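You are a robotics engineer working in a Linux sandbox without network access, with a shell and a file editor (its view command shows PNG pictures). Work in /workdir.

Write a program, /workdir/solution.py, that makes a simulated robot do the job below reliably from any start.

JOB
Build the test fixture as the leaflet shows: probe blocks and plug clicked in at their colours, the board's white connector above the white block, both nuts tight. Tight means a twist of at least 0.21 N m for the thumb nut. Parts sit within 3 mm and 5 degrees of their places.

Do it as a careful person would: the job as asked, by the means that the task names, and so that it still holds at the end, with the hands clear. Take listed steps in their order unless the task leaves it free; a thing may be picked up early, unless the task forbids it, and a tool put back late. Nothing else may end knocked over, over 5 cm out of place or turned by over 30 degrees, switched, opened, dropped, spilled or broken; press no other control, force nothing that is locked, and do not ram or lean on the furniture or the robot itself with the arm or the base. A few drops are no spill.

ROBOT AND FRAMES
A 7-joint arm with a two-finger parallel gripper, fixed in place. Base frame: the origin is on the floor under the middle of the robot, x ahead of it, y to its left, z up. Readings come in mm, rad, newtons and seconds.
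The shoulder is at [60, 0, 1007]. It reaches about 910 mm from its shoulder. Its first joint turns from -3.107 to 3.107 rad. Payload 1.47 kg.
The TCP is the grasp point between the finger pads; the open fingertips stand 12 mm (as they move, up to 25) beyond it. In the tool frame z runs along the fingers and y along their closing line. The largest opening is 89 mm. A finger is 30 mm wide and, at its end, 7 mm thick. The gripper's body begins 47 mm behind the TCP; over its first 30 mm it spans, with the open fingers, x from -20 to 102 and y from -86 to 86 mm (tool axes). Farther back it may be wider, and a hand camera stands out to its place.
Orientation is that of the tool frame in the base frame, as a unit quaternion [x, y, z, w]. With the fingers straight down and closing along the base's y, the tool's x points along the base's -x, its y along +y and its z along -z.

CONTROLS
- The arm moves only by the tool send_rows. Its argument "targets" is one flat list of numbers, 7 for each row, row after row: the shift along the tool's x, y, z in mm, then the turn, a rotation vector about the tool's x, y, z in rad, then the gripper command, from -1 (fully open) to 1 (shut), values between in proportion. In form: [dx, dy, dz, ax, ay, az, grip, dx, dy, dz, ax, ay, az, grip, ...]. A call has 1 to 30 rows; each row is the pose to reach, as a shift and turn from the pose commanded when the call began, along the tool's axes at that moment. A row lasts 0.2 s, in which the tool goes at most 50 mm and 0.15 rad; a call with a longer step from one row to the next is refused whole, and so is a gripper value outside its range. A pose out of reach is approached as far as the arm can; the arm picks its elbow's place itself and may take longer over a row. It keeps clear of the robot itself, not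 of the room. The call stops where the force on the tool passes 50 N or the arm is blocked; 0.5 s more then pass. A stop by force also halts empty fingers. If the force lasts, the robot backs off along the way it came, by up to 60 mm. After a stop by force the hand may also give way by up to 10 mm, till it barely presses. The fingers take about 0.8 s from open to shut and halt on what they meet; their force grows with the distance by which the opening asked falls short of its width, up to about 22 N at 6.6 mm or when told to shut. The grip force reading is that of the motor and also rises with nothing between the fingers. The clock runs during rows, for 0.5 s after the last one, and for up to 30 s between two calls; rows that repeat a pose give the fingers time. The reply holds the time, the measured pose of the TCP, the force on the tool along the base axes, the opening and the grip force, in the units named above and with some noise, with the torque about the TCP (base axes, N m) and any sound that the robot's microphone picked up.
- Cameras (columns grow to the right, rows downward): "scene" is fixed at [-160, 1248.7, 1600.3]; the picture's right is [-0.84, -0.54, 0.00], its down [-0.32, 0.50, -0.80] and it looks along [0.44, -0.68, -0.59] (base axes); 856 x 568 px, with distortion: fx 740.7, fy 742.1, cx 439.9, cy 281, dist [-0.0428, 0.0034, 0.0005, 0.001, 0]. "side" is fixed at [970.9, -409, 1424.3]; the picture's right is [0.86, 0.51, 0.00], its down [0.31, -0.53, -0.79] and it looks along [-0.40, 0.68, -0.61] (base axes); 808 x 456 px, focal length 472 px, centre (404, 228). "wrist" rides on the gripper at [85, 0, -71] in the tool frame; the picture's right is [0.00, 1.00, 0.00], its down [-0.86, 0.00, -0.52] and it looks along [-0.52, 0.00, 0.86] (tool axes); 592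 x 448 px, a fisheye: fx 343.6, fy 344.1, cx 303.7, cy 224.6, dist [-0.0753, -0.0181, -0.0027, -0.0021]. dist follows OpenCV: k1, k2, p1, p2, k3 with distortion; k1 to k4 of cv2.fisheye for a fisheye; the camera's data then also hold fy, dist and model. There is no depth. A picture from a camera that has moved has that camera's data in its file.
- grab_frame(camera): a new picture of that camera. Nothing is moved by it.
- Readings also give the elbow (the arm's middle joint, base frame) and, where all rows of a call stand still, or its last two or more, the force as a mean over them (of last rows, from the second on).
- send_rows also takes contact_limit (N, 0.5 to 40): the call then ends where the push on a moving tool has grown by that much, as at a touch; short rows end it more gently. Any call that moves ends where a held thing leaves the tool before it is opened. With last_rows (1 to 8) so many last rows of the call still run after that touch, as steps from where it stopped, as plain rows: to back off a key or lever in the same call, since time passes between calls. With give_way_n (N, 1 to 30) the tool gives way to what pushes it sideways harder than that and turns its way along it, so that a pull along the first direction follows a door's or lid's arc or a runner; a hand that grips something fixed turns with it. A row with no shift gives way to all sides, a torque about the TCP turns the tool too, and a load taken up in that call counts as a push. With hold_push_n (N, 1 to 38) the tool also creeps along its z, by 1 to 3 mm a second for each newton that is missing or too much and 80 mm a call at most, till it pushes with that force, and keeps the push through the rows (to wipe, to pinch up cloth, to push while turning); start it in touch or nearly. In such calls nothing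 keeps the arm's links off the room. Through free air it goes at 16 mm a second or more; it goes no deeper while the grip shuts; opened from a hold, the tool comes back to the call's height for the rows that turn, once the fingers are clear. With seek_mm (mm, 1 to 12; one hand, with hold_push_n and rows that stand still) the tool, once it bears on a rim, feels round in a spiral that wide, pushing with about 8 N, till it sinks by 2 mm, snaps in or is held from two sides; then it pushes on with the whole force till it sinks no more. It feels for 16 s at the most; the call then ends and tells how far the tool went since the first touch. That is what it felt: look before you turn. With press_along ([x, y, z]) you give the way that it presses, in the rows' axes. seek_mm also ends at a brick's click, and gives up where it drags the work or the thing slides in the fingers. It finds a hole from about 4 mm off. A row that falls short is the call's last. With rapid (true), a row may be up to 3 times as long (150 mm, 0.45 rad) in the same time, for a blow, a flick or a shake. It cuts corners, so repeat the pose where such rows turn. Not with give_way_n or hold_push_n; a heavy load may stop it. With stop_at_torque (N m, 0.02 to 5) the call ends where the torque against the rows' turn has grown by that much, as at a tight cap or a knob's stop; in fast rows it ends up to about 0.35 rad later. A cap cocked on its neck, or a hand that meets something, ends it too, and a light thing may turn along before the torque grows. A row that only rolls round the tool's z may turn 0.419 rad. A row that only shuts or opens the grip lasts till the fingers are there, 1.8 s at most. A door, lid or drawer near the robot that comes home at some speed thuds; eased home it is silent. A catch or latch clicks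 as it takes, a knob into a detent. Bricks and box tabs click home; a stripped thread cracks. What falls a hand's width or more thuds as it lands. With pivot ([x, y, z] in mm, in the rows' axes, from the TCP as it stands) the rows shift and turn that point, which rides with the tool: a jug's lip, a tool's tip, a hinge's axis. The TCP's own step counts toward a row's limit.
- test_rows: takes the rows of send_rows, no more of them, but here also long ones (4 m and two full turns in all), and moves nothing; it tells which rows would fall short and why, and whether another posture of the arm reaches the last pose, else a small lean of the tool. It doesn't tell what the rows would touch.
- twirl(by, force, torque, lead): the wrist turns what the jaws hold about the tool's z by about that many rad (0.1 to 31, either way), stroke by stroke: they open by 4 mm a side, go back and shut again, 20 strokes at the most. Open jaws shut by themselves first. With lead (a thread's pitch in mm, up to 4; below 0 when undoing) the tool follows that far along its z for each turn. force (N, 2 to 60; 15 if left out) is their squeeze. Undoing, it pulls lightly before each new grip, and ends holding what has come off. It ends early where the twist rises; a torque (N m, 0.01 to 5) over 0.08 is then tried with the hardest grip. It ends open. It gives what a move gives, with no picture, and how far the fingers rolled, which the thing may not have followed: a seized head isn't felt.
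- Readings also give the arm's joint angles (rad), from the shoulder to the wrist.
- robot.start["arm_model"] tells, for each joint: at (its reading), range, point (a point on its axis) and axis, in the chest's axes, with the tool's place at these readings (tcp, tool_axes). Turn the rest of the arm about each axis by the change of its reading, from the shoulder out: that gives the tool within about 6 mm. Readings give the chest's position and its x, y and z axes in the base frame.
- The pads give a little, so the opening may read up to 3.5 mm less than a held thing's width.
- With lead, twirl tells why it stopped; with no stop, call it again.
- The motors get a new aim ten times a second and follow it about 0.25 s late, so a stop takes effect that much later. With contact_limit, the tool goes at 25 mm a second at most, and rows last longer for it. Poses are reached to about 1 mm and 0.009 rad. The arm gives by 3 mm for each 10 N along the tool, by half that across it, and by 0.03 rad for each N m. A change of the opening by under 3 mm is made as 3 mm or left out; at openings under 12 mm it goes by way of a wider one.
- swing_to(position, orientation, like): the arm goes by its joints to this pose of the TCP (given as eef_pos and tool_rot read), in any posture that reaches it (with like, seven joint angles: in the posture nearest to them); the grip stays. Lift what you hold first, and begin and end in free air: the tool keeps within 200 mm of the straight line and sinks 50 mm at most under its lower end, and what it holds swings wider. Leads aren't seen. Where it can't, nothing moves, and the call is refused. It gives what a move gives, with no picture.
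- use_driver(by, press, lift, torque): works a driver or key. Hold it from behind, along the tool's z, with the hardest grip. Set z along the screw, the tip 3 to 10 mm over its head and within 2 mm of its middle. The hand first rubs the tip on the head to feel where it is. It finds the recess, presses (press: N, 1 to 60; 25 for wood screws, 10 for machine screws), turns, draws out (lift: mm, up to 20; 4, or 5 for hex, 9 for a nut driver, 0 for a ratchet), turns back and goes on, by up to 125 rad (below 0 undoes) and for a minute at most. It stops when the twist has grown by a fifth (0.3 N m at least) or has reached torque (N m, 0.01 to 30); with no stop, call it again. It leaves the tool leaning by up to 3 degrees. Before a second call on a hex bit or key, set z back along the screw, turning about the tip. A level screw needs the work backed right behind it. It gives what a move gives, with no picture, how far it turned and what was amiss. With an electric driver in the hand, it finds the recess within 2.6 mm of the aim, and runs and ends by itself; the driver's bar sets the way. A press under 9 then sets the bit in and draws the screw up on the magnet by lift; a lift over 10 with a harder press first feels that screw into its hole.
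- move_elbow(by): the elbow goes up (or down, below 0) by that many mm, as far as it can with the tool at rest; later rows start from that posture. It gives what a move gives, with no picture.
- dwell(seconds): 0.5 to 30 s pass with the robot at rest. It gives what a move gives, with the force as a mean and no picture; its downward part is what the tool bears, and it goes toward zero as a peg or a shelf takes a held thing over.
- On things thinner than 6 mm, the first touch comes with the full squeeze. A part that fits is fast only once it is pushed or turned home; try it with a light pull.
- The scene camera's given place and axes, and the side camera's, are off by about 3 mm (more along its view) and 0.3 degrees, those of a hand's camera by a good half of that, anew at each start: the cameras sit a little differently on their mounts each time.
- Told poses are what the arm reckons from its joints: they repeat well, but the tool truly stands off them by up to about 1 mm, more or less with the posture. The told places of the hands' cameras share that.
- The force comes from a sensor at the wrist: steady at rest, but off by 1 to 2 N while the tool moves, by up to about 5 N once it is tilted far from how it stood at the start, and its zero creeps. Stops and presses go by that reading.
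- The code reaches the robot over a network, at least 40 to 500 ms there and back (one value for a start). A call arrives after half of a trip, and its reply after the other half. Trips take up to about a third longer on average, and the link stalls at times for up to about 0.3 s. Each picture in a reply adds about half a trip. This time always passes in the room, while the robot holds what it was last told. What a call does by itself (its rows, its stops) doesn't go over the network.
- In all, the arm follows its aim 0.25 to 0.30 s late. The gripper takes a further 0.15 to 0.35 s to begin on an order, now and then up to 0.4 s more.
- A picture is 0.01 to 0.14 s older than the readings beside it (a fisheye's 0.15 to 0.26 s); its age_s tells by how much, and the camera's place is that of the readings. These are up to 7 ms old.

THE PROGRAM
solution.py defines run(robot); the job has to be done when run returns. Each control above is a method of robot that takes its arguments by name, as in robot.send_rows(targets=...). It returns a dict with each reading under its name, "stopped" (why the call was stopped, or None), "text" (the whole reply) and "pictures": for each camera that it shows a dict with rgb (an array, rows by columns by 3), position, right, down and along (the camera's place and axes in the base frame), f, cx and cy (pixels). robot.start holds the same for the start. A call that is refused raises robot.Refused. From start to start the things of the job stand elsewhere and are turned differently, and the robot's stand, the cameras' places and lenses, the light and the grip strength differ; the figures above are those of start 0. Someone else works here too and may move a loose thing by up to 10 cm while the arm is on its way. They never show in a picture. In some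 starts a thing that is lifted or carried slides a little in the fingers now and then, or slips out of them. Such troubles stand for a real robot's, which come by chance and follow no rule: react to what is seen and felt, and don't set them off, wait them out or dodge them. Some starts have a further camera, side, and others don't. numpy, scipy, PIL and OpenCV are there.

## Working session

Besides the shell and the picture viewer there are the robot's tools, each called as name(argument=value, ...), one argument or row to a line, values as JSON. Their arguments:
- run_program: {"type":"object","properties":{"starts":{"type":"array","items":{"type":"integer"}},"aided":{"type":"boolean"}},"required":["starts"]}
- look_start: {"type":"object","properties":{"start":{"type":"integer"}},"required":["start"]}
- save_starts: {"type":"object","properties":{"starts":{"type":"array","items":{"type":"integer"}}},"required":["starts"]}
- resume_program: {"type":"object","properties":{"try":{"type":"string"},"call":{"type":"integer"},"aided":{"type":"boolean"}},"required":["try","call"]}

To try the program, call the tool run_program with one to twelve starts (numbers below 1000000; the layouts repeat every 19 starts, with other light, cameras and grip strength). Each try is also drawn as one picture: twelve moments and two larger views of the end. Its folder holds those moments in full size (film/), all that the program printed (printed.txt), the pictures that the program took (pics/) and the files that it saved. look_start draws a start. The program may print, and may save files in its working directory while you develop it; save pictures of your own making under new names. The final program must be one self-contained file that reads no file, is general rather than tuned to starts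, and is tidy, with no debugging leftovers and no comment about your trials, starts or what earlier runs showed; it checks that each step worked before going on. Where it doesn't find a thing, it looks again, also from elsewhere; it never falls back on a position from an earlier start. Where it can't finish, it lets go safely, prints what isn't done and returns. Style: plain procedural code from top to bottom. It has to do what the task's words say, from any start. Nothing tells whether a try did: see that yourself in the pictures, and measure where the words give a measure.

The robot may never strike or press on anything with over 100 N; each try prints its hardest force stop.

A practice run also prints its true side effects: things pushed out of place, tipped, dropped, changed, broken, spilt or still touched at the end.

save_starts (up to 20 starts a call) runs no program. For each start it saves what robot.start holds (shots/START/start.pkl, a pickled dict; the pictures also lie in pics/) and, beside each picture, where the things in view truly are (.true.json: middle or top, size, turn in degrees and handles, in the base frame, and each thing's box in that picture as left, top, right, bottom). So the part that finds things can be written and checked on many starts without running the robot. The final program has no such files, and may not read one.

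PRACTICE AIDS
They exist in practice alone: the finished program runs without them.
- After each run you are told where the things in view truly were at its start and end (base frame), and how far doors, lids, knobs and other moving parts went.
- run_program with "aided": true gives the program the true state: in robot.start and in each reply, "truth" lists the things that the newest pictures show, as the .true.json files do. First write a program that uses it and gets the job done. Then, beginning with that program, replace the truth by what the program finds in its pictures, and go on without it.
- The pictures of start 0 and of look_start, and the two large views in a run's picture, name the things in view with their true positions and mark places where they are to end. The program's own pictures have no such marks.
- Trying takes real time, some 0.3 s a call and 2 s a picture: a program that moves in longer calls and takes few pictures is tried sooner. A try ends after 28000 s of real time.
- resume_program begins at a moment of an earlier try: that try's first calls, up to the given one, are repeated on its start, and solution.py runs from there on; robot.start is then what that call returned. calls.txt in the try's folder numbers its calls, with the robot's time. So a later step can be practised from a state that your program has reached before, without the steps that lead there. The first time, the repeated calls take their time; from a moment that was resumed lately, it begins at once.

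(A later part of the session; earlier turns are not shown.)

resume_program(
  try="runs/029_start140",
  call=817,
  aided=true,
)

```text
start 140: the program ran to its end; ended at 1981 s after 451 calls; force stops 0; side effects: fx board is still touched; picture: runs/030_start140/film.png
truly, at the start (base frame, mm): fixture base middle [300.0, 506.0, 805.0], turned 0.0 degrees; brown carrier plate middle [570.0, 485.0, 756.0], turned 0.0 degrees; sample board middle [539.0, 601.0, 758.0], turned 17.0 degrees; clear pressure plate middle [0.0, 740.0, 757.0], turned -92.0 degrees; short brass spacer middle [81.0, 497.0, 757.0], turned 145.0 degrees; long black spacer middle [-9.0, 376.0, 760.0], turned -134.0 degrees; locating pin middle [182.0, 390.0, 752.0], turned -162.0 degrees; short brass spacer middle [67.0, 590.0, 751.0], turned 47.0 degrees; long black spacer middle [-67.0, 560.0, 760.0], turned 71.0 degrees; locating pin middle [274.0, 664.0, 752.0], turned -180.0 degrees; red probe block middle [-65.0, 328.0, 759.0], turned 22.0 degrees; yellow probe block middle [213.0, 317.0, 759.0], turned -119.0 degrees; blue probe block middle [54.0, 408.0, 759.0], turned 17.0 degrees; white probe block middle [30.0, 308.0, 759.0], turned -124.0 degrees; orange coding plug middle [535.0, 308.0, 753.0], turned 105.0 degrees; thumb nut middle [641.0, 354.0, 748.0], turned -46.0 degrees
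truly, at the end (base frame, mm): fixture base middle [300.0, 506.0, 805.0], turned 0.0 degrees; brown carrier plate middle [300.0, 506.0, 798.0], turned -180.0 degrees; sample board middle [510.0, 583.0, 905.0], turned 11.0 degrees; clear pressure plate middle [0.0, 740.0, 757.0], turned -92.0 degrees; short brass spacer middle [409.0, 506.0, 783.0], turned 163.0 degrees; long black spacer middle [-9.0, 376.0, 760.0], turned -134.0 degrees; locating pin middle [219.0, 506.0, 807.0], turned 123.0 degrees; short brass spacer middle [192.0, 506.0, 783.0], turned 52.0 degrees; long black spacer middle [-67.0, 560.0, 760.0], turned 71.0 degrees; locating pin middle [382.0, 506.0, 807.0], turned 33.0 degrees; red probe block middle [249.0, 506.0, 793.0], turned 0.0 degrees; yellow probe block middle [283.0, 506.0, 793.0], turned -180.0 degrees; blue probe block middle [317.0, 506.0, 793.0], turned -180.0 degrees; white probe block middle [351.0, 506.0, 793.0], turned 0.0 degrees; orange coding plug middle [212.0, 460.0, 787.0], turned 0.0 degrees; thumb nut middle [641.0, 354.0, 748.0], turned -46.0 degrees
the arm stopped on its way: fell short; trying again
the arm stopped on its way: fell short; trying again
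no free way was found; trying again
no free way was found; trying again
no free way was found; trying again
no free way was found; trying again
no free way was found; trying again
no free way was found; trying again
no free way was found; trying again
no free way was found; trying again
no free way was found; trying again
no free way was found; trying again
Stopped no free way was found
calls 428 pics 69 time 1980.4 real 769
```

```bash
cd /workdir; cut -c1-190 runs/030_start140/log.txt | head -110
```

```text
[6 1262s] !! UNWOUND [-2.19  0.72  3.    2.58 -0.15  0.83  0.12] [-1.78 -0.    2.56  1.83  0.    1.31 -0.  ]
[12 1272s] !! UNWOUND [-2.06  0.73  2.9   2.57 -0.26  0.85  0.21] [-1.71 -0.    2.5   1.83  0.    1.31  0.  ]
[18 1283s] !! UNWOUND [-1.52  0.74  2.88  2.57 -0.28  0.86  0.21] [-1.23  0.    2.54  1.84 -0.    1.3  -0.  ]
[24 1293s] !! UNWOUND [-1.02  0.73  2.91  2.56 -0.24  0.85  0.19] [-0.69  0.    2.53  1.83  0.    1.31  0.  ]
[30 1303s] !! UNWOUND [-0.7  -0.12  2.42  1.92  0.15  0.59 -0.11] [-0.6  -0.    2.35  1.83  0.    1.31 -0.01]
[36 1313s] !! UNWOUND [-0.83 -0.15  2.18  1.93  0.22  0.59 -0.14] [-0.7  -0.    2.09  1.83 -0.    1.31  0.  ]
[42 1322s] !! UNWOUND [-1.02 -0.21  2.    1.92  0.35  0.6  -0.23] [-0.79  0.    1.83  1.83 -0.    1.31 -0.  ]
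[48 1333s] !! UNWOUND [-1.5  -0.16  2.15  1.92  0.23  0.59 -0.15] [-1.36 -0.01  2.05  1.83  0.01  1.32 -0.  ]
[51 1337s] survey 8
[55 1350s] !! UNWOUND [-2.38 -0.1   2.72  1.92  0.08  0.58 -0.06] [-2.27 -0.    2.62  1.83  0.01  1.31 -0.01]
[61 1362s] !! UNWOUND [-1.33  0.73  2.87  2.57 -0.29  0.85  0.23] [-1.04 -0.    2.52  1.83  0.    1.31  0.  ]
[66 1370s] !! UNWOUND [-0.85  0.74  2.9   2.57 -0.26  0.85  0.2 ] [ 0.53  0.33  1.66  1.82 -0.34  1.37  0.26]
[85 1391s] survey 7
[102 1422s] base 0.77 [300.26 505.95 772.  ] err [ 0.26 -0.05 -0.  ] tilt 0/0 dyaw 0.0 leaflet [368.8  701.14]
[108 1432s] look [382. 506.] 2
[112 1446s] !! UNWOUND [ 0.21  0.53  2.05  2.5  -0.85  0.71  0.75] [ 0.79  0.46  1.7   1.81 -0.46  1.41  0.36]
[119 1455s] !! UNWOUND [ 0.34  0.65  1.98  2.49 -0.98  0.8   0.84] [ 0.85  0.6   1.75  1.8  -0.59  1.47  0.45]
[123 1460s] look [-200.  418.] 2
[123 1460s] located pin [-199.28  418.02  746.87] err [-0.28  0.02 -0.13] tilt 90/90 dyaw 0.0 fallen
[123 1460s] plan None
[127 1473s] !! UNWOUND [-0.44  0.34  2.41  2.56 -0.33  0.51  0.09] [ 0.5   0.25  1.64  1.82 -0.25  1.34  0.2 ]
[133 1486s] !! UNWOUND [-2.18  0.71  2.99  2.57 -0.15  0.83  0.11] [-1.79  0.    2.58  1.84 -0.    1.3   0.  ]
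[139 1496s] !! UNWOUND [-1.52  0.73  2.89  2.56 -0.26  0.86  0.21] [-1.17  0.    2.48  1.83  0.    1.31 -0.  ]
[145 1507s] !! UNWOUND [-0.93  0.74  2.83  2.56 -0.34  0.87  0.27] [-0.7  -0.01  2.53  1.83  0.01  1.31 -0.  ]
[151 1516s] !! UNWOUND [-0.7  -0.12  2.42  1.92  0.15  0.59 -0.11] [-0.6   0.01  2.35  1.84 -0.    1.3  -0.  ]
[157 1526s] !! UNWOUND [-0.84 -0.16  2.19  1.91  0.22  0.6  -0.15] [-0.7  -0.    2.1   1.83  0.01  1.31 -0.  ]
[163 1536s] !! UNWOUND [-1.01 -0.21  2.    1.92  0.33  0.6  -0.23] [-0.59 -0.02  1.63  1.83  0.02  1.31 -0.02]
[169 1547s] !! UNWOUND [-1.43 -0.18  2.08  1.92  0.27  0.6  -0.18] [-1.26 -0.01  1.96  1.83  0.01  1.31 -0.01]
[172 1551s] survey 8
[172 1551s] free spot [-193.9  564.1  740. ]
[172 1551s] plan cost 8.5 w 14/30 tip [ 7.29  0.   -3.  ] lean 30 spin 0.0 t 7.1
[172 1551s] plan None
[172 1551s] STAGE 1
[175 1566s] !! UNWOUND [-2.03 -0.12  2.35  1.93  0.15  0.58 -0.1 ] [-1.9  -0.    2.25  1.83 -0.    1.31  0.01]
[181 1582s] !! UNWOUND [-1.11 -0.42  3.06  2.77 -0.04 -1.    0.04] [-0.75 -0.    2.71  1.83  0.    1.31 -0.  ]
[185 1589s] !! UNWOUND [-1.14  0.13  3.01  2.76 -0.8  -0.15  0.62] [ 0.59  0.33  1.65  1.81 -0.34  1.36  0.27]
[186 1592s] !! travel the arm stopped on its way: fell short
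[186 1592s] !! take the arm stopped on its way: fell short
[189 1598s] !! UNWOUND [ 0.36  0.16  1.7   2.46 -2.89  0.2   2.73] [ 0.71  0.56  1.73  1.8  -0.55  1.45  0.42]
[196 1608s] look [382. 506.] 2
[203 1620s] !! UNWOUND [ 0.35  0.67  1.98  2.49 -1.    0.82  0.86] [ 0.87  0.61  1.74  1.79 -0.6   1.48  0.45]
[207 1624s] look [-199.  418.] 2
[207 1624s] located pin [-198.88  418.44  746.88] err [ 0.12  0.44 -0.12] tilt 90/90 dyaw 0.0 fallen
[207 1624s] plan None
[211 1638s] !! UNWOUND [-0.82  0.27  2.8   2.57 -0.07  0.48 -0.1 ] [ 0.49  0.27  1.66  1.83 -0.28  1.34  0.22]
[217 1651s] !! UNWOUND [-2.17  0.72  2.98  2.58 -0.16  0.83  0.13] [-1.79 -0.01  2.58  1.82  0.01  1.32  0.  ]
[223 1661s] !! UNWOUND [-1.53  0.74  2.89  2.57 -0.27  0.85  0.2 ] [-1.17  0.    2.48  1.83 -0.01  1.31  0.  ]
[229 1672s] !! UNWOUND [-1.02  0.73  2.9   2.56 -0.25  0.86  0.2 ] [-0.66 -0.    2.49  1.83  0.    1.31 -0.  ]
[235 1682s] !! UNWOUND [-0.66 -0.12  2.38  1.93  0.15  0.58 -0.1 ] [-0.57 -0.    2.31  1.83  0.    1.31  0.  ]
[241 1693s] !! UNWOUND [-0.81 -0.16  2.16  1.92  0.26  0.59 -0.17] [-0.66 -0.01  2.05  1.83  0.01  1.31 -0.01]
[247 1704s] !! UNWOUND [-1.96 -0.09  3.01  1.93  0.01  0.57 -0.01] [-1.87 -0.    2.92  1.83  0.    1.31 -0.  ]
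[253 1714s] !! UNWOUND [-1.79 -0.11  2.46  1.93  0.12  0.58 -0.08] [-1.69 -0.    2.39  1.83 -0.    1.31  0.  ]
[256 1718s] survey 8
[256 1718s] free spot [-193.9  564.1  740. ]
[256 1718s] plan cost 10.5 w 14/30 tip [ 7.29  0.   -3.  ] lean 30 spin -0.0 t 6.1
[256 1718s] plan cost 6.9 w 14/30 tip [-4.  0.  0.] lean 90 spin -0.0 t 0.8
[256 1718s] STAGE 2
[259 1732s] !! UNWOUND [-1.91 -0.15  2.22  1.92  0.22  0.58 -0.15] [-1.76  0.    2.12  1.84 -0.01  1.31  0.  ]
[267 1744s] refit [-0.02 -0.04 -0.01] err [ 0.1   0.39 -0.12] tilt 90/90 dyaw 0.0 hover 0.26
[269 1748s]   feel left -0.5  F [-0.1  1.8  0.7] w 29.6  
[271 1751s] taken F [-0.1  1.7  0.5] w 13.3  
[276 1760s]   feel left 3.7 part [-493.98   58.6   -25.4 ] F [-0.3  1.8  0.9] w 13.3 stopped in row 14: the force on the tool changed by as much as was asked; the commanded po 
[280 1767s] set down
[289 1776s] look [-194.  564.] 2
[289 1776s] located pin [-194.05  563.82  746.87] err [-1.05 -0.18 -0.13] tilt 90/90 dyaw 0.0 fallen
[289 1776s] plan None
[318 1816s] survey 8
[318 1816s] free spot [-201.9  426.1  740. ]
[318 1816s] plan cost 10.5 w 14/30 tip [ 7.29  0.   -3.  ] lean 30 spin -0.0 t 6.5
[318 1816s] STAGE 1
[326 1836s] refit [0.02 0.27 0.02] err [-1.03  0.09 -0.11] tilt 90/90 dyaw 0.0 hover 0.55
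[328 1840s]   feel left 0.3  F [-1.3  2.7  1.6] w 30.0  
[330 1843s] taken F [-0.7  2.4  1.1] w 13.3  
[334 1853s]   feel left 4.1 part [-502.46  -79.48  -19.34] F [0.2 1.  1.2] w 13.3 stopped in row 14: the force on the tool changed by as much as was asked; the commanded po 
[338 1858s] set down
[344 1867s] !! UNWOUND [ 0.3   0.54  2.    2.48 -0.88  0.72  0.77] [ 0.81  0.43  1.68  1.81 -0.43  1.4   0.33]
[348 1872s] look [-202.  426.] 2
[348 1872s] located pin [-202.02  426.35  752.49] err [-0.02 -0.65  0.49] tilt 0/180 dyaw 0.0 fallen
[348 1872s] plan cost 2.4 w 14/30 tip [ 0.  0. -3.] lean 0 spin 0.5 t 0.5
[351 1879s] !! UNWOUND [-0.61  0.27  2.58  2.54 -0.18  0.49 -0.01] [ 0.5   0.27  1.64  1.82 -0.27  1.34  0.21]
[359 1891s] refit [0.14 0.29 0.03] err [ 0.12 -0.36  0.52] tilt 0/180 dyaw 0.0 hover 0.98
[361 1896s]   feel left -0.4  F [-0.1  1.3  0.7] w 30.4  
[363 1898s] taken F [0.  0.8 0.7] w 13.3  
[368 1906s] inhand err [ 0.01 -0.3   1.12] tilt 0/179 dyaw 0.0 
[374 1916s]   feel left 1.9 part [81.99  0.24 36.41] F [-0.6  0.3  3.7] w 13.3  
[380 1922s] seen 0.28 [-0.26  0.06  0.42] [-0. -0.  0.] err [ 0.26 -0.03  0.  ] tilt 0/180 dyaw 0.0 
[386 1930s] look [539. 601.] 2
[386 1930s] located board [538.92 601.05 757.97] err [-0.08  0.05 -0.03] tilt 15/15 dyaw -0.1 
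[386 1930s] plan cost 3.5 w 22/38 tip [0.  0.  1.5] lean 38 spin 1.0 t 1.8
[393 1940s] refit [ 0.08 -0.09 -0.02] err [-0.   -0.04 -0.05] tilt 14/15 dyaw -0.2 hover 0.81
[395 1945s]   feel left -0.6  F [-0.8  1.4  1.4] w 38.0  
[397 1948s] taken F [-1.   1.9  0.3] w 22.0  
[402 1954s] !! UNWOUND [ 0.83  1.31  2.52 -0.06 -2.18  1.56 -1.02] [ 0.83  1.3   2.51 -0.07 -2.17  1.57 -1.  ]
[405 1957s] !! UNWOUND [ 0.82  1.3   2.67 -0.06 -2.33  1.58 -0.99] [ 0.82  1.3   2.67 -0.05 -2.33  1.59 -0.98]
[406 1958s] !! travel the arm stopped on its way: fell short
[406 1958s] !! insert the arm stopped on its way: fell short
[408 1960s] !! UNWOUND [ 0.81  1.29  2.95 -0.06 -2.6   1.59 -0.98] [ 0.81  1.29  2.94 -0.05 -2.6   1.6  -0.98]
[408 1960s] !! travel no free way was found
[408 1960s] !! set_down no free way was found
[410 1962s] !! UNWOUND [ 0.81  1.29  2.94 -0.05 -2.6   1.6  -0.98] [ 0.81  1.28  2.94 -0.07 -2.6   1.59 -0.98]
[410 1962s] !! travel no free way was found
[410 1962s] !! set_down no free way was found
[412 1964s] !! UNWOUND [ 0.81  1.28  2.94 -0.07 -2.6   1.59 -0.98] [ 0.81  1.28  2.94 -0.07 -2.6   1.6  -0.96]
[412 1964s] !! travel no free way was found
[412 1964s] !! set_down no free way was found
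[414 1966s] !! UNWOUND [ 0.81  1.28  2.94 -0.07 -2.6   1.6  -0.96] [ 0.81  1.29  2.93 -0.05 -2.6   1.61 -0.96]
[414 1966s] !! travel no free way was found
[414 1966s] !! set_down no free way was found
[416 1968s] !! UNWOUND [ 0.81  1.29  2.93 -0.05 -2.6   1.61 -0.96] [ 0.81  1.28  2.93 -0.06 -2.6   1.62 -0.95]
[416 1968s] !! travel no free way was found
```

```bash
cd /workdir && wc -l src/* && cat src/a_head* src/b_const* src/c_arm*
```

```text
   79 src/a_head.py
   40 src/b_const.py
  137 src/b_shapes.py
  175 src/c_arm.py
   94 src/d_see.py
  223 src/e_fit.py
  351 src/f_room.py
  156 src/g_grasp.py
  303 src/h_build.py
 1558 total
"""Builds the test fixture of the leaflet, part by part, guided by the wrist camera.

Lengths are mm, angles rad. A pose is a 4 x 4 matrix in the robot's base frame, unless it is
named as one in the tool's or the fixture's frame.
"""
from functools import lru_cache
from itertools import product
from types import SimpleNamespace

import cv2
import numpy as np
from scipy.spatial.transform import Rotation

S = SimpleNamespace()  # what is known of the robot and the room; filled by run()
UP = np.array([0, 0, 1.0])


class Trouble(Exception):
    """A step did not go as it should, and may be tried again."""


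class Stuck(Exception):
    """The job can't be carried on."""


# ---------------------------------------------------------------- poses

def pose(place=(0, 0, 0), turn=(0, 0, 0)):
    out = np.eye(4)
    out[:3, :3] = cv2.Rodrigues(np.array(turn, float))[0]
    out[:3, 3] = place
    return out


def inverse(a):
    out = np.eye(4)
    out[:3, :3] = a[:3, :3].T
    out[:3, 3] = -a[:3, :3].T @ a[:3, 3]
    return out


def carry(a, points):
    return np.asarray(points, float) @ a[:3, :3].T + a[:3, 3]


def turn_of(a):
    return Rotation.from_matrix(a[:3, :3]).as_rotvec()


def nudged(a, shift=(0, 0, 0), turn=(0, 0, 0)):
    """The pose a, shifted and turned about its own origin along the outer axes."""
    out = pose(turn=turn) @ a
    out[:3, 3] = a[:3, 3] + shift
    return out


def gap(a, b):
    """The shift and turn that lead from a to b, as nudged takes them."""
    return b[:3, 3] - a[:3, 3], turn_of(b @ inverse(a))


def raised(a, by):
    return nudged(a, (0, 0, by))


def yaw_of(a):
    return np.arctan2(a[1, 0], a[0, 0])


def norm(v):
    return np.linalg.norm(v, axis=-1)


def hand_down(place, yaw, lean=0.0):
    """A tool pose with the fingers down and the camera's side toward yaw.

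    A positive lean swings the fingertips away from the camera's side, which lowers the camera."""
    return pose(place, yaw * UP) @ pose(turn=(np.pi, 0, 0)) @ pose(turn=(0, -lean, 0))

# ---------------------------------------------------------------- the robot and the bench

TABLE = 740.0
FULL_OPENING = 89.0
JOINT_MARGIN = np.array([0.1, 0.1, 0.1, 0.03, 0.1, 0.1, 0.15])
ELBOW_STRAIGHT = 0.55
MOUNT = np.array([[0, -0.8557, -0.5175, 85], [1, 0, 0, 0], [0, -0.5175, 0.8557, -71], [0, 0, 0, 1]])
MOUNT_SPREAD = (2, 2, 2, 0.004, 0.004, 0.004)
IMAGE_CIRCLE = 300
WRIST_BACK, WRIST_REACH = 260, 730  # the wrist's place behind the TCP, and how far out it gets
UPPER_ARM_UPRIGHT = (480, TABLE + 300)  # the TCP's distance out and height
CELL, MAP_CELLS = 2.0, 550
CLUTTER = 45  # no loose thing stands higher than this
HOLDER_HEIGHT = 12  # of the white rack and strip
HEADROOM = 18
LOOK_HEIGHT, SURVEY_HEIGHT = 280, 410
STEEP = 1.13  # the slope at which a plate that is being turned over is stood on its end
RELEASE = 10  # by how much the fingers open to let go

# A paint is a list of: hue (middle and spread, degrees), range of saturation, range of brightness.
MAT_REDNESS = 0.46  # how much redder than the mat a neutral grey is
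ANY = (0, 999)
PAINTS = {
    "mat": [((180, 16), (0.3, 0.75), (-0.85, 0.45))],
    "clear": [((158, 24), (0.1, 0.3), (0.08, 9))],
    "slate": [((128, 22), (0.16, 0.44), (-1.0, 9))],
    "blue": [((125, 26), (0.45, 9), (-9, 9))],
    "red": [((-3, 17), (0.35, 9), (-9, 9))],
    "orange": [((-44, 22), (0.45, 9), (-9, 9))],
    "brown": [((-44, 19), (0.16, 0.75), (-9, 9))],
    "yellow": [((-83, 19), (0.45, 9), (-9, 9))],
    "brass": [((-95, 42), (0.22, 1.5), (-9, 9))],
    "green": [((-145, 22), (0.22, 9), (-9, 0))],
    "white": [(ANY, (-1, 0.2), (-0.45, 9))],
    "bright": [(ANY, (-1, 0.15), (0.2, 9))],
    "grey": [(ANY, (-1, 0.26), (-0.6, 9))],
    "steel": [(ANY, (-1, 0.26), (-0.6, 0.25))],
    "black": [(ANY, (-1, 0.9), (-9, -0.85)), (ANY, (-1, 0.18), (-9, 0.1))],
}


# ---------------------------------------------------------------- the arm

def chain(joints):
    """The tool's pose and the Jacobian (shifts in units of 300 mm) at these joint angles."""
    arm = S.arm
    moved = np.eye(4)
    points, axes = [], []
    for point, axis, angle in zip(arm.points, arm.axes, joints - arm.at):
        points.append(carry(moved, point))
        axes.append(moved[:3, :3] @ axis)
        link = pose(turn=axis * angle)
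        link[:3, 3] = point - link[:3, :3] @ point
        moved = moved @ link
    tool = moved @ arm.tool
    return tool, np.vstack([np.cross(axes, tool[:3, 3] - points).T / 300, np.transpose(axes)])


def bearing(place):
    return np.arctan2(place[1] - S.shoulder[1], place[0] - S.shoulder[0])


def distance_out(place):
    return norm(place[:2] - S.shoulder[:2])


def around(angle, out, height):
    return np.r_[S.shoulder[:2] + out * np.array([np.cos(angle), np.sin(angle)]), height]


def polar(tool):
    """A tool pose as bearing, distance out, height, tilt (two values) and spin."""
    heading = bearing(tool[:3, 3])
    local = pose(turn=-heading * UP) @ tool
    tilt = np.cross(-UP, local[:3, 2])
    tilt *= np.arccos(np.clip(-local[2, 2], -1, 1)) / max(norm(tilt), 1e-9)
    return np.r_[heading, distance_out(tool[:3, 3]), tool[2, 3], tilt[:2], yaw_of(pose(turn=-tilt) @ local)]


def from_polar(heading, out, height, tilt_x, tilt_y, spin):
    return pose(around(heading, out, height), heading * UP) @ pose(turn=(tilt_x, tilt_y, 0)) @ hand_down(0, spin)


def posture(goal):
    """Joint angles with the elbow up that reach goal well within their ranges, or None."""
    low, high = S.arm.range[:, 0] + JOINT_MARGIN, S.arm.range[:, 1] - JOINT_MARGIN
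    low[3] = ELBOW_STRAIGHT
    heading, *_, spin = polar(goal)
    joints = np.clip([heading, 0.5, 0, 1.6, 0, 1.0, -spin], low, high)
    free = np.array([1, 1, 0, 1, 1, 1, 1.0])
    for _ in range(25):
        tool, jacobian = chain(joints)
        shift, turn = gap(tool, goal)
        error = np.r_[shift / 300, turn]
        if norm(error) < 2e-3:
            return joints if abs(joints[6]) <= high[6] + 0.01 else None
        jacobian = jacobian * free
        step = jacobian.T @ np.linalg.solve(jacobian @ jacobian.T + 1e-4 * np.eye(6), error)
        joints = joints + step * min(1, 0.5 / np.abs(step).max())
        if norm(error) < 0.2 and abs(joints[6]) > high[6]:
            free[2], free[6] = 1, 0  # the last joint is at its end: swing the elbow instead
        joints = np.where([1] * 6 + [1 - free[6]], np.clip(joints, low, high), joints)
    return None


def note(reply):
    """Keeps a reply's readings. Returns why the call stopped, or None."""
    S.tool = pose(reply["eef_pos"], Rotation.from_quat(reply["tool_rot"]).as_rotvec())
    S.width = reply["width"]
    S.joints = np.array(reply["joint angles"], float)
    S.heard += str(reply.get("heard", ""))
    return reply.get("stopped")


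def send(aims, **options):
    """Runs one row for each pose. Returns why the call stopped, or None."""
    back = inverse(S.aim)
    targets = [float(v) for aim in aims for v in (*(back @ aim)[:3, 3], *turn_of(back @ aim), S.grip)]
    stopped = note(S.robot.send_rows(targets=targets, **options))
    begin, way = S.aim, aims[-1][:3, 3] - S.aim[:3, 3]
    S.aim = aims[-1]
    if stopped and "row's line" in stopped and norm(way) > 0.1:
        share = way @ (S.tool[:3, 3] - begin[:3, 3]) / (way @ way)
        S.aim = nudged(begin, share * way, share * gap(begin, S.aim)[1])
    elif stopped or "hold_push_n" in options:
        S.aim = S.tool
    shift, turn = gap(S.aim, S.tool)
    if norm(shift) > 10 or norm(turn) > 0.05:
        S.aim = S.tool
        stopped = stopped or "fell short"
    if S.held and ("left the tool" in (stopped or "") or S.width < S.held.width - 4):
        name, S.held = S.held.name, None
        S.leads[name].insert(0, np.r_[S.tool[:2, 3], TABLE])
        raise Trouble(f"the {name} slipped out of the fingers")
    return stopped


def follow(aims, **options):
    for first in range(0, len(aims), 30):
        stopped = send(aims[first:first + 30], **options)
        if stopped:
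            return stopped
    return None


def line_to(goal, step):
    shift, turn = gap(S.aim, goal)
    count = int(max(1, np.ceil(norm(shift) / step), np.ceil(norm(turn) / 0.13)))
    return [nudged(S.aim, shift * k / count, turn * k / count) for k in range(1, count + 1)]


def move(goal, step=35.0):
    """Goes straight to goal through free air."""
    stopped = follow(line_to(goal, step))
    if stopped == "fell short":
        stopped = follow(line_to(goal, step))
    if stopped:
        raise Trouble(f"the arm stopped: {stopped}")


def ease(goal):
    """Goes straight to goal close by things, and stops at a touch."""
    stopped = follow(line_to(goal, 10), contact_limit=12)
    if stopped and norm(gap(S.tool, goal)[0]) > 3:
        raise Trouble(f"the hand was held up: {stopped}")


def feel(goal, limit, step=2.5):
    """Goes slowly toward goal till it touches with that force. Returns the height still to go."""
    follow(line_to(goal, step), contact_limit=limit)
    return S.tool[2, 3] - goal[2, 3]


def press(force, rows=5, **options):
    """Pushes straight down with that force."""
    down = [float(v) for v in -UP @ S.aim[:3, :3]]
    return send([S.aim] * rows, hold_push_n=force, press_along=down, **options)


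def settle(goal, within=0.4):
    """Brings the measured pose close to goal, in free air."""
    for _ in range(4):
        shift, turn = gap(S.tool, goal)
        if norm(shift) < within and norm(turn) < 0.012 * within:
            break
        follow(line_to(nudged(S.aim, 0.8 * shift, 0.6 * turn), 20))
    S.aim = goal if norm(gap(S.tool, goal)[0]) < 3 else S.tool


def set_opening(width, wait=True):
    S.grip = float(np.clip(1 - 2 * width / FULL_OPENING, -1, 1))
    if wait:
        send([S.aim])


def raise_elbow():
    """Brings the elbow back up, where the arm reaches farthest."""
    if abs(S.joints[2]) > 0.35 and abs(S.joints[6]) < 2.7:
        try:
            note(S.robot.move_elbow(by=250))
        except S.robot.Refused:
            pass


def wake(robot):
    start, model = robot.start, robot.start["arm_model"]
    chest = np.array(start["chest position"], float)
    tool = pose(chest + model["tcp"], Rotation.from_matrix(np.transpose(model["tool_axes"])).as_rotvec())
    axes = np.array(model["axis"], float)
    S.arm = SimpleNamespace(at=np.array(model["at"]), range=np.array(model["range"]), tool=tool,
                            points=chest + model["point"], axes=axes / norm(axes)[:, None])
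    S.robot, S.shoulder, S.heard, S.held = robot, S.arm.points[0], "", None
    note(start)
    S.aim, S.grip = S.tool, -1.0
```

```bash
cd /workdir && cat src/f_room*
```

```text
# ---------------------------------------------------------------- obstacles, as maps of heights

def flat_map(height):
    return np.full((2 * MAP_CELLS + 1, 2 * MAP_CELLS + 1), height, np.float32)


def cells_of(points):
    return (points[..., :2] - S.shoulder[:2]) / CELL + MAP_CELLS


def stamp(heights, solids, at):
    """Raises the map to the tops of these solids."""
    for solid in solids:
        if not solid.hole:
            points = carry(at, solid.points)
            mask = np.zeros(heights.shape, np.uint8)
            cv2.fillConvexPoly(mask, cv2.convexHull(np.int32(16 * cells_of(points))), 1, shift=4)
            inside = cv2.dilate(mask, np.ones((3, 3), np.uint8)) > 0
            heights[inside] = np.maximum(heights[inside], points[:, 2].max())


def heights_over(heights, points):
    """By how much each point is over what the map holds."""
    column, row = np.clip(np.round(cells_of(points)).astype(int), 0, 2 * MAP_CELLS).T
    return points[:, 2] - heights[row, column]


def clearance(heights, points):
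    return heights_over(heights, points).min()


@lru_cache(None)
def hand_points(inner, outer):
    """Points all over the gripper, with its fingers at both of two openings, in the tool's frame."""
    points = []
    for solid in fingers(inner) + fingers(outer) + PALM + HAND_BODY:
        low, high = solid.points.min(0), solid.points.max(0)
        spacing = 4 if high[2] > -20 else 8
        grid = np.stack(np.meshgrid(*[np.linspace(a, b, int((b - a) / spacing) + 2) for a, b in zip(low, high)]), -1)
        points.append(grid[((grid == low) | (grid == high)).any(-1)])
    return np.vstack(points)


def find_leaflet(views):
    """The pose of the middle of the leaflet's lower edge, or None."""
    grid = flat_grid(S.shoulder, MAP_CELLS * CELL, CELL)
    white, mat = (from_above(views, paint, grid, TABLE) for paint in ("white", "mat"))
    spots = np.array([around(angle, out, TABLE) for angle in np.arange(-2, 2, 0.012) for out in range(400, 950, 6)])
    along = np.linspace(-200, 200, 11)
    probes = ((white, along + 7j), (white, along + 40j), (mat, along - 7j),
              (mat, np.array([-220 + 5j, 220 + 5j])), (white, np.array([-202 + 8j, 202 + 8j])))
    best, found = 3.2, None
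    for turn in np.arange(-0.7, 0.7, 0.025):
        yaws = bearing(spots.T) + turn - np.pi / 2
        answer = 0
        for plan, offsets in probes:
            shifts = np.exp(1j * yaws)[:, None] * offsets
            answer = answer + sample(plan, cells_of(spots[:, None, :2] + np.dstack([shifts.real, shifts.imag]))).mean(1)
        if answer.max() > best:
            best, found = answer.max(), pose(spots[answer.argmax()], yaws[answer.argmax()] * UP)
    return found


def map_room():
    """S.solid holds what is known to stand on the bench, S.wide what travel has to pass over."""
    S.solid, S.wide = flat_map(TABLE), flat_map(TABLE + CLUTTER)
    if S.leaflet is not None:
        slabs = [box((440, 210 - 7.5 * k), 0, 13 * (k + 1), at=(0, 102 + 3.75 * k)) for k in range(20)]
        for heights in (S.solid, S.wide):
            stamp(heights, slabs, S.leaflet)
    stamp(S.solid, [rod(190, 0, 400)], pose((*S.shoulder[:2], TABLE)))
    if S.base is not None:
        stamp(S.wide, [box((280, 100), 0, POST_TOP + 3), box((290, 164), 0, 45)], S.base)
        stamp(S.solid, [*SHAPES["base"].solids, box((130, 39), 0, 11), box((43, 19), 0, 11, at=PLUG_AT)], S.base)
        for name, place in S.placed:
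            stamp(S.solid, SHAPES[name].solids + EXTRAS.get(name, ()), S.base @ place)


def map_clutter(views, name, part):
    """How high things may stand round a part: as high as no view shows the mat behind them."""
    middle = np.round(cells_of(part[:3, 3])).astype(int).clip(100, 2 * MAP_CELLS - 100)
    grid = flat_grid(S.shoulder[:2] + (middle - MAP_CELLS) * CELL, 100 * CELL, CELL)
    levels = np.arange(3, CLUTTER, 6.0)
    free = np.zeros((len(levels), *grid.shape[:2]), bool)
    for view in views:
        own = covered(view, SHAPES[name].solids + EXTRAS.get(name, ()), part, 3)
        empty = np.maximum(cv2.blur(paint_of(view, "mat"), (3, 3)), own)
        _, labels, sizes, _ = cv2.connectedComponentsWithStats(np.uint8(paint_of(view, "white") > 0.5))
        long = np.hypot(sizes[:, 2], sizes[:, 3]) > 100
        holder = cv2.dilate(np.float32(long[labels] & (labels > 0)), np.ones((5, 5)))
        for k, level in enumerate(levels):
            pixels = project(view, np.dstack([grid, np.full(grid.shape[:2], TABLE + level)]))
            free[k] |= sample(np.maximum(empty, holder * (level > HOLDER_HEIGHT)) * view.open, pixels) > 0.4
    heights = flat_map(TABLE + CLUTTER)
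    if S.base is not None:
        heights[on_base(flat_grid(S.shoulder, MAP_CELLS * CELL, CELL))] = TABLE
    window = heights[middle[1] - 100:middle[1] + 101, middle[0] - 100:middle[0] + 101]
    window[:] = np.minimum(window, TABLE + np.where(free, 0, levels[:, None, None] + 3).max(0))
    return heights


def on_base(places, margin=0):
    local = (places[..., :2] - S.base[:2, 3]) @ S.base[:2, :2]
    return (np.abs(local) < np.array([125, 62]) + margin).all(-1)


# ---------------------------------------------------------------- travel

def arc(begin, end):
    """Poses in polar form from begin to end, a row apart."""
    change = np.abs(end - begin)
    far = np.hypot(change[0] * max(begin[1], end[1]), change[1])
    turned = abs(end[0] - begin[0] + end[5] - begin[5]) + norm(change[3:5])
    turned += change[0] * max(norm(begin[3:5]), norm(end[3:5]))
    count = int(max(1, np.ceil(far / 42), np.ceil(turned / 0.135)))
    return [begin + (end - begin) * k / count for k in range(1, count + 1)]


def way_to(goal):
    """Poses that lead round the robot and over all obstacles to a place straight above goal."""
    begin, end = polar(S.aim), polar(goal)
    if abs(begin[5]) > 2.4 and begin[5] * S.joints[6] > 0:
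        begin[5] -= 2 * np.pi * np.sign(begin[5])
    body = hand_points(int(S.width), int(max(S.width, FULL_OPENING * (1 - S.grip) / 2)))
    if S.held:
        body = np.vstack([body, carry(S.held.pose, SHAPES[S.held.name].points)])
    for inner in (np.inf, 560, 440):
        corners = [begin, *[np.r_[p[0], min(p[1], inner), p[2:]] for p in (begin, end) if p[1] > inner], end]
        path = np.array([begin] + [p for a, b in zip(corners, corners[1:]) for p in arc(a, b)])
        path[1:-1, 2] = min(begin[2], end[2])
        need = path[:, 2] + [max(0, HEADROOM - clearance(S.wide, carry(from_polar(*p), body))) for p in path]
        apart = np.abs(np.subtract.outer(*[np.arange(len(path))] * 2))
        path[:, 2] = (need - 24 * np.maximum(apart - 1, 0)).max(1)
        aims = [from_polar(*p) for p in path]
        if all(posture(aim) is not None for aim in aims[::-4]):
            return aims
    raise Trouble("no free way was found")


def fly_over(goal):
    """Goes to a place straight above goal, clear of everything. Returns why the arm stopped, or None."""
    aims = way_to(goal)
    stopped = follow(line_to(aims[0], 35)) if aims[0][2, 3] > S.aim[2, 3] + 1 else None
    return stopped or follow(aims[1:] + aims[-1:])


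def unwind():
    """Swings the arm back into its usual posture, at a place where that hardly moves the hand."""
    heading = bearing(S.aim[:3, 3])
    goal = hand_down(around(heading, *UPPER_ARM_UPRIGHT), heading)
    fly_over(goal)
    if S.tool[2, 3] > TABLE + 180:
        try:
            note(S.robot.swing_to(position=goal[:3, 3].tolist(), like=posture(goal).tolist(),
                                  orientation=Rotation.from_matrix(goal[:3, :3]).as_quat().tolist()))
            S.aim = S.tool
        except S.robot.Refused:
            pass


def travel(goal):
    """Goes to a pose in free air and comes to rest there."""
    for last in (False, False, True):
        raise_elbow()
        if last or abs(S.joints[2]) > 1.5:
            unwind()
        stopped = fly_over(goal)
        if not stopped:
            return ease(goal) if S.aim[2, 3] > goal[2, 3] + 0.1 else None
        if "force" in stopped:
            break
    raise Trouble(f"the arm stopped on its way: {stopped}")


def in_reach(goal):
    """Whether the open hand can be at goal, clear of everything."""
    return clearance(S.wide, carry(goal, hand_points(89, 89))) > 10 and posture(goal) is not None


# ---------------------------------------------------------------- looking

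def snap():
    """A picture of the wrist camera, once the arm is at rest."""
    send([S.aim] * 2)
    return view_of(S.robot.grab_frame(camera="wrist")["pictures"]["wrist"])


def camera_over(place, yaw, lean):
    """The tool pose that puts the camera at place."""
    tool = hand_down(0, yaw, lean)
    return nudged(tool, place - carry(tool, MOUNT[:3, 3]))


def views_from(poses, count):
    """Pictures from the first count of these poses that can be reached."""
    views = []
    set_opening(FULL_OPENING, wait=False)
    for goal in poses:
        if len(views) < count and in_reach(goal):
            try:
                travel(goal)
                views.append(snap())
            except Trouble:
                pass
    return views


def look_at(place):
    """Two close views of a place, from different sides."""
    poses, heading, out = [], bearing(place), distance_out(place)
    for side, back in ((55, 0), (-55, 0), (110, 30), (-110, 30), (0, 90), (110, 120), (-110, 120), (0, 180)):
        stand = np.clip(out, 375, 770) - back
        lens = around(heading + side / stand, stand, TABLE + LOOK_HEIGHT)
        lean = np.clip(-0.35 - np.arctan2(out - stand, LOOK_HEIGHT), -0.7, 0)
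        poses.append(camera_over(lens, heading, lean))
    return views_from(poses, 2)


def survey(shift):
    """Looks down on all of the mat that is within reach. shift (rad) moves the viewpoints."""
    S.survey = []
    scene = view_of(S.robot.grab_frame(camera="scene")["pictures"]["scene"])
    mat = np.float32(teal(tints(scene.image)))
    spread = np.array([[x, y, 0] for x in range(-90, 91, 30) for y in range(-90, 91, 30)])
    poses = []
    for out, lean, angles in ((420, -0.45, range(-105, 106, 30)), (650, -0.55, range(100, -101, -20))):
        for angle in np.radians(angles) + shift:
            if sample(mat, project(scene, around(angle, out - 30, TABLE) + spread)[None]).mean() > 0.1:
                poses.append(camera_over(around(angle, out, TABLE + SURVEY_HEIGHT), angle, lean))
    S.survey = views_from(poses, len(poses))


def measure_base(guess, far_views=()):
    """Fits the base's pose to views all round it. If the fit is good, keeps it and gives the views.

    With views from farther off, the wrist camera's seat on the hand is fitted too."""
    known, S.base, middle = S.base, guess, guess[:3, 3]
    map_room()
    poses = [hand_down(middle + height * UP, bearing(middle) + spin, lean) for spin, lean, height in
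             ((-2.4, -0.1, 160), (-1.2, -0.3, 190), (0, -0.5, 170), (1.2, 0, 155), (2.4, -0.2, 190),
              (1.8, 0, 230), (0.6, 0, 230), (-0.6, 0, 230), (-1.8, 0, 230))]
    views, score = views_from(poses, 5), 0
    if len(views) > 2:
        base, score = fit(SHAPES["base"], guess, [*views, *far_views], (10, 10, 0.03, 2e-4, 2e-4, 0.1),
                          (12, 8, 5, 3, 3, 2, 2, 2), fixture()[1:], mount=bool(far_views))
    S.base = base if score > 0.55 else known
    map_room()
    return views if score > 0.55 else []


def find_base():
    """Looks for the base all over the bench and measures it. Gives close views of it, if it was found."""
    for shift in (0, 0.17, -0.08):
        survey(shift)
        if S.leaflet is None:
            S.leaflet = find_leaflet(S.survey)
        for at, score in find("base", S.survey, guesses("base", S.survey, S.shoulder, 950, TABLE, [STANDING]))[:1]:
            level = pose((*at[:2, 3], TABLE + BASE_HEIGHT), yaw_of(at) * UP)
            views = measure_base(level, best_views(S.survey, at[:3, 3], 3)) if score > 0.3 else []
            if views:
                return views
    return []


def fixture():
    """The base and the parts built in so far, each as a shape and its pose."""
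    return [(SHAPES[name], S.base @ place) for name, place in [("base", np.eye(4)), *S.placed]]


def apart(name, at):
    """Whether a part at this pose would be something else than what is known to be there."""
    twins = [S.base @ place for other, place in S.placed if other == name]
    return (np.percentile(heights_over(S.solid, carry(at, SHAPES[name].points)), 75) > 3
            and all(norm(gap(at, twin)[0]) > 15 for twin in twins))


def loose_parts(name, views, middle, half, fallen, aslant=False):
    """Parts of this name round middle, with scores.

    Fallen ones may lie on any side. Those aslant may lean on something or lie on the fixture."""
    rests = [STANDING, *(TUMBLES if fallen else LIES).get(name, ()), *PLATE_LEANS * (aslant and name in PLATES)]
    guessed = [(merit, at) for merit, at in guesses(name, views, middle, half, TABLE, rests) if not on_base(at[:3, 3])]
    for floor in TABLE + np.arange(15, 140, 20) if aslant and on_base(middle, half) else ():
        for merit, at in guesses(name, views, middle, half, floor, rests):
            borne = name in PLATES or abs(clearance(S.solid, carry(at, SHAPES[name].points))) < 20
            if borne and on_base(at[:3, 3], 20):
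                guessed.append((merit, at))
    return [(at, score) for at, score in find(name, views, guessed, aslant, fixture() if aslant else ())
            if apart(name, at)]


def look_for(name, lead, fallen, doubt):
    """Looks closely at a place where a part may be. Gives its pose and the views, or None."""
    for _ in range(2):
        views, aside = look_at(lead), []
        if len(views) < 2:
            break
        found = loose_parts(name, views, lead, 190, fallen)
        if fallen:
            found += [(at, score - 0.06) for at, score in loose_parts(name, views, lead, 190, True, True)]
        sure = SURE.get(name, 0.6) - doubt
        for at, score in sorted(found, key=lambda hit: -hit[1]):
            if norm((at[:3, 3] - lead)[:2]) > 45:
                aside += [at[:3, 3]] if score > min(sure, 0.5) else []
            elif score > sure:
                return refit(name, right_way_up(name, at, views) if fallen else at, views), views
        if not aside:
            break
        lead = aside[0]
    return None


def locate(name, fallen):
    """The pose of a loose part of this name, and the close views that show it."""
    for shift, doubt in ((None, 0), (0.17, 0.06), (-0.08, 0.12)):
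        if shift is not None:
            survey(shift)
            fallen = True
        if shift is not None or name not in S.leads:
            found = loose_parts(name, S.survey, S.shoulder, 950, False)[:4]
            if fallen:
                found += [(S.base, 0.5), *loose_parts(name, S.survey, S.shoulder, 950, True)[:3]]
            found.sort(key=lambda hit: -hit[1])
            S.leads[name] = [at[:3, 3] for k, (at, score) in enumerate(found) if score > 0.45
                             and all(norm(gap(at, other)[0]) > 20 for other, _ in found[:k])]
        while S.leads[name]:
            found = look_for(name, S.leads[name].pop(0), fallen, doubt)
            if found:
                return found
    raise Stuck(f"no {name} was found")


def free_spot():
    """The place of the mat, within easy reach, that has most room round it."""
    survey(0)
    grid = flat_grid(S.shoulder, MAP_CELLS * CELL, CELL)
    bare = (from_above(S.survey, "mat", grid, TABLE) > 0.4) & (S.wide <= TABLE + CLUTTER)
    room = cv2.distanceTransform(cv2.medianBlur(np.uint8(bare), 3), cv2.DIST_L2, 5) * CELL
    merit = np.minimum(room, 170) - np.maximum(np.abs(norm(grid - S.shoulder[:2]) - 560) - 60, 0)
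    return np.r_[grid[np.unravel_index(merit.argmax(), merit.shape)], TABLE]


def base_has_moved(view):
    """Whether a picture shows the base at another place than where it was measured."""
    others = fixture()[1:] + [(SHAPES[S.held.name], S.tool @ S.held.pose)]
    _, unmoved = fit(SHAPES["base"], S.base, [view], (0.5, 0.5, 0.03, 2e-4, 2e-4, 0.003), (3, 2), others)
    if unmoved > 0.6:
        return False
    found = find("base", [view], guesses("base", [view], S.base[:3, 3], 150, TABLE, [STANDING]))
    return any(score > max(unmoved + 0.2, 0.45) and norm(gap(at, S.base)[0][:2]) > 4 for at, score in found)
```

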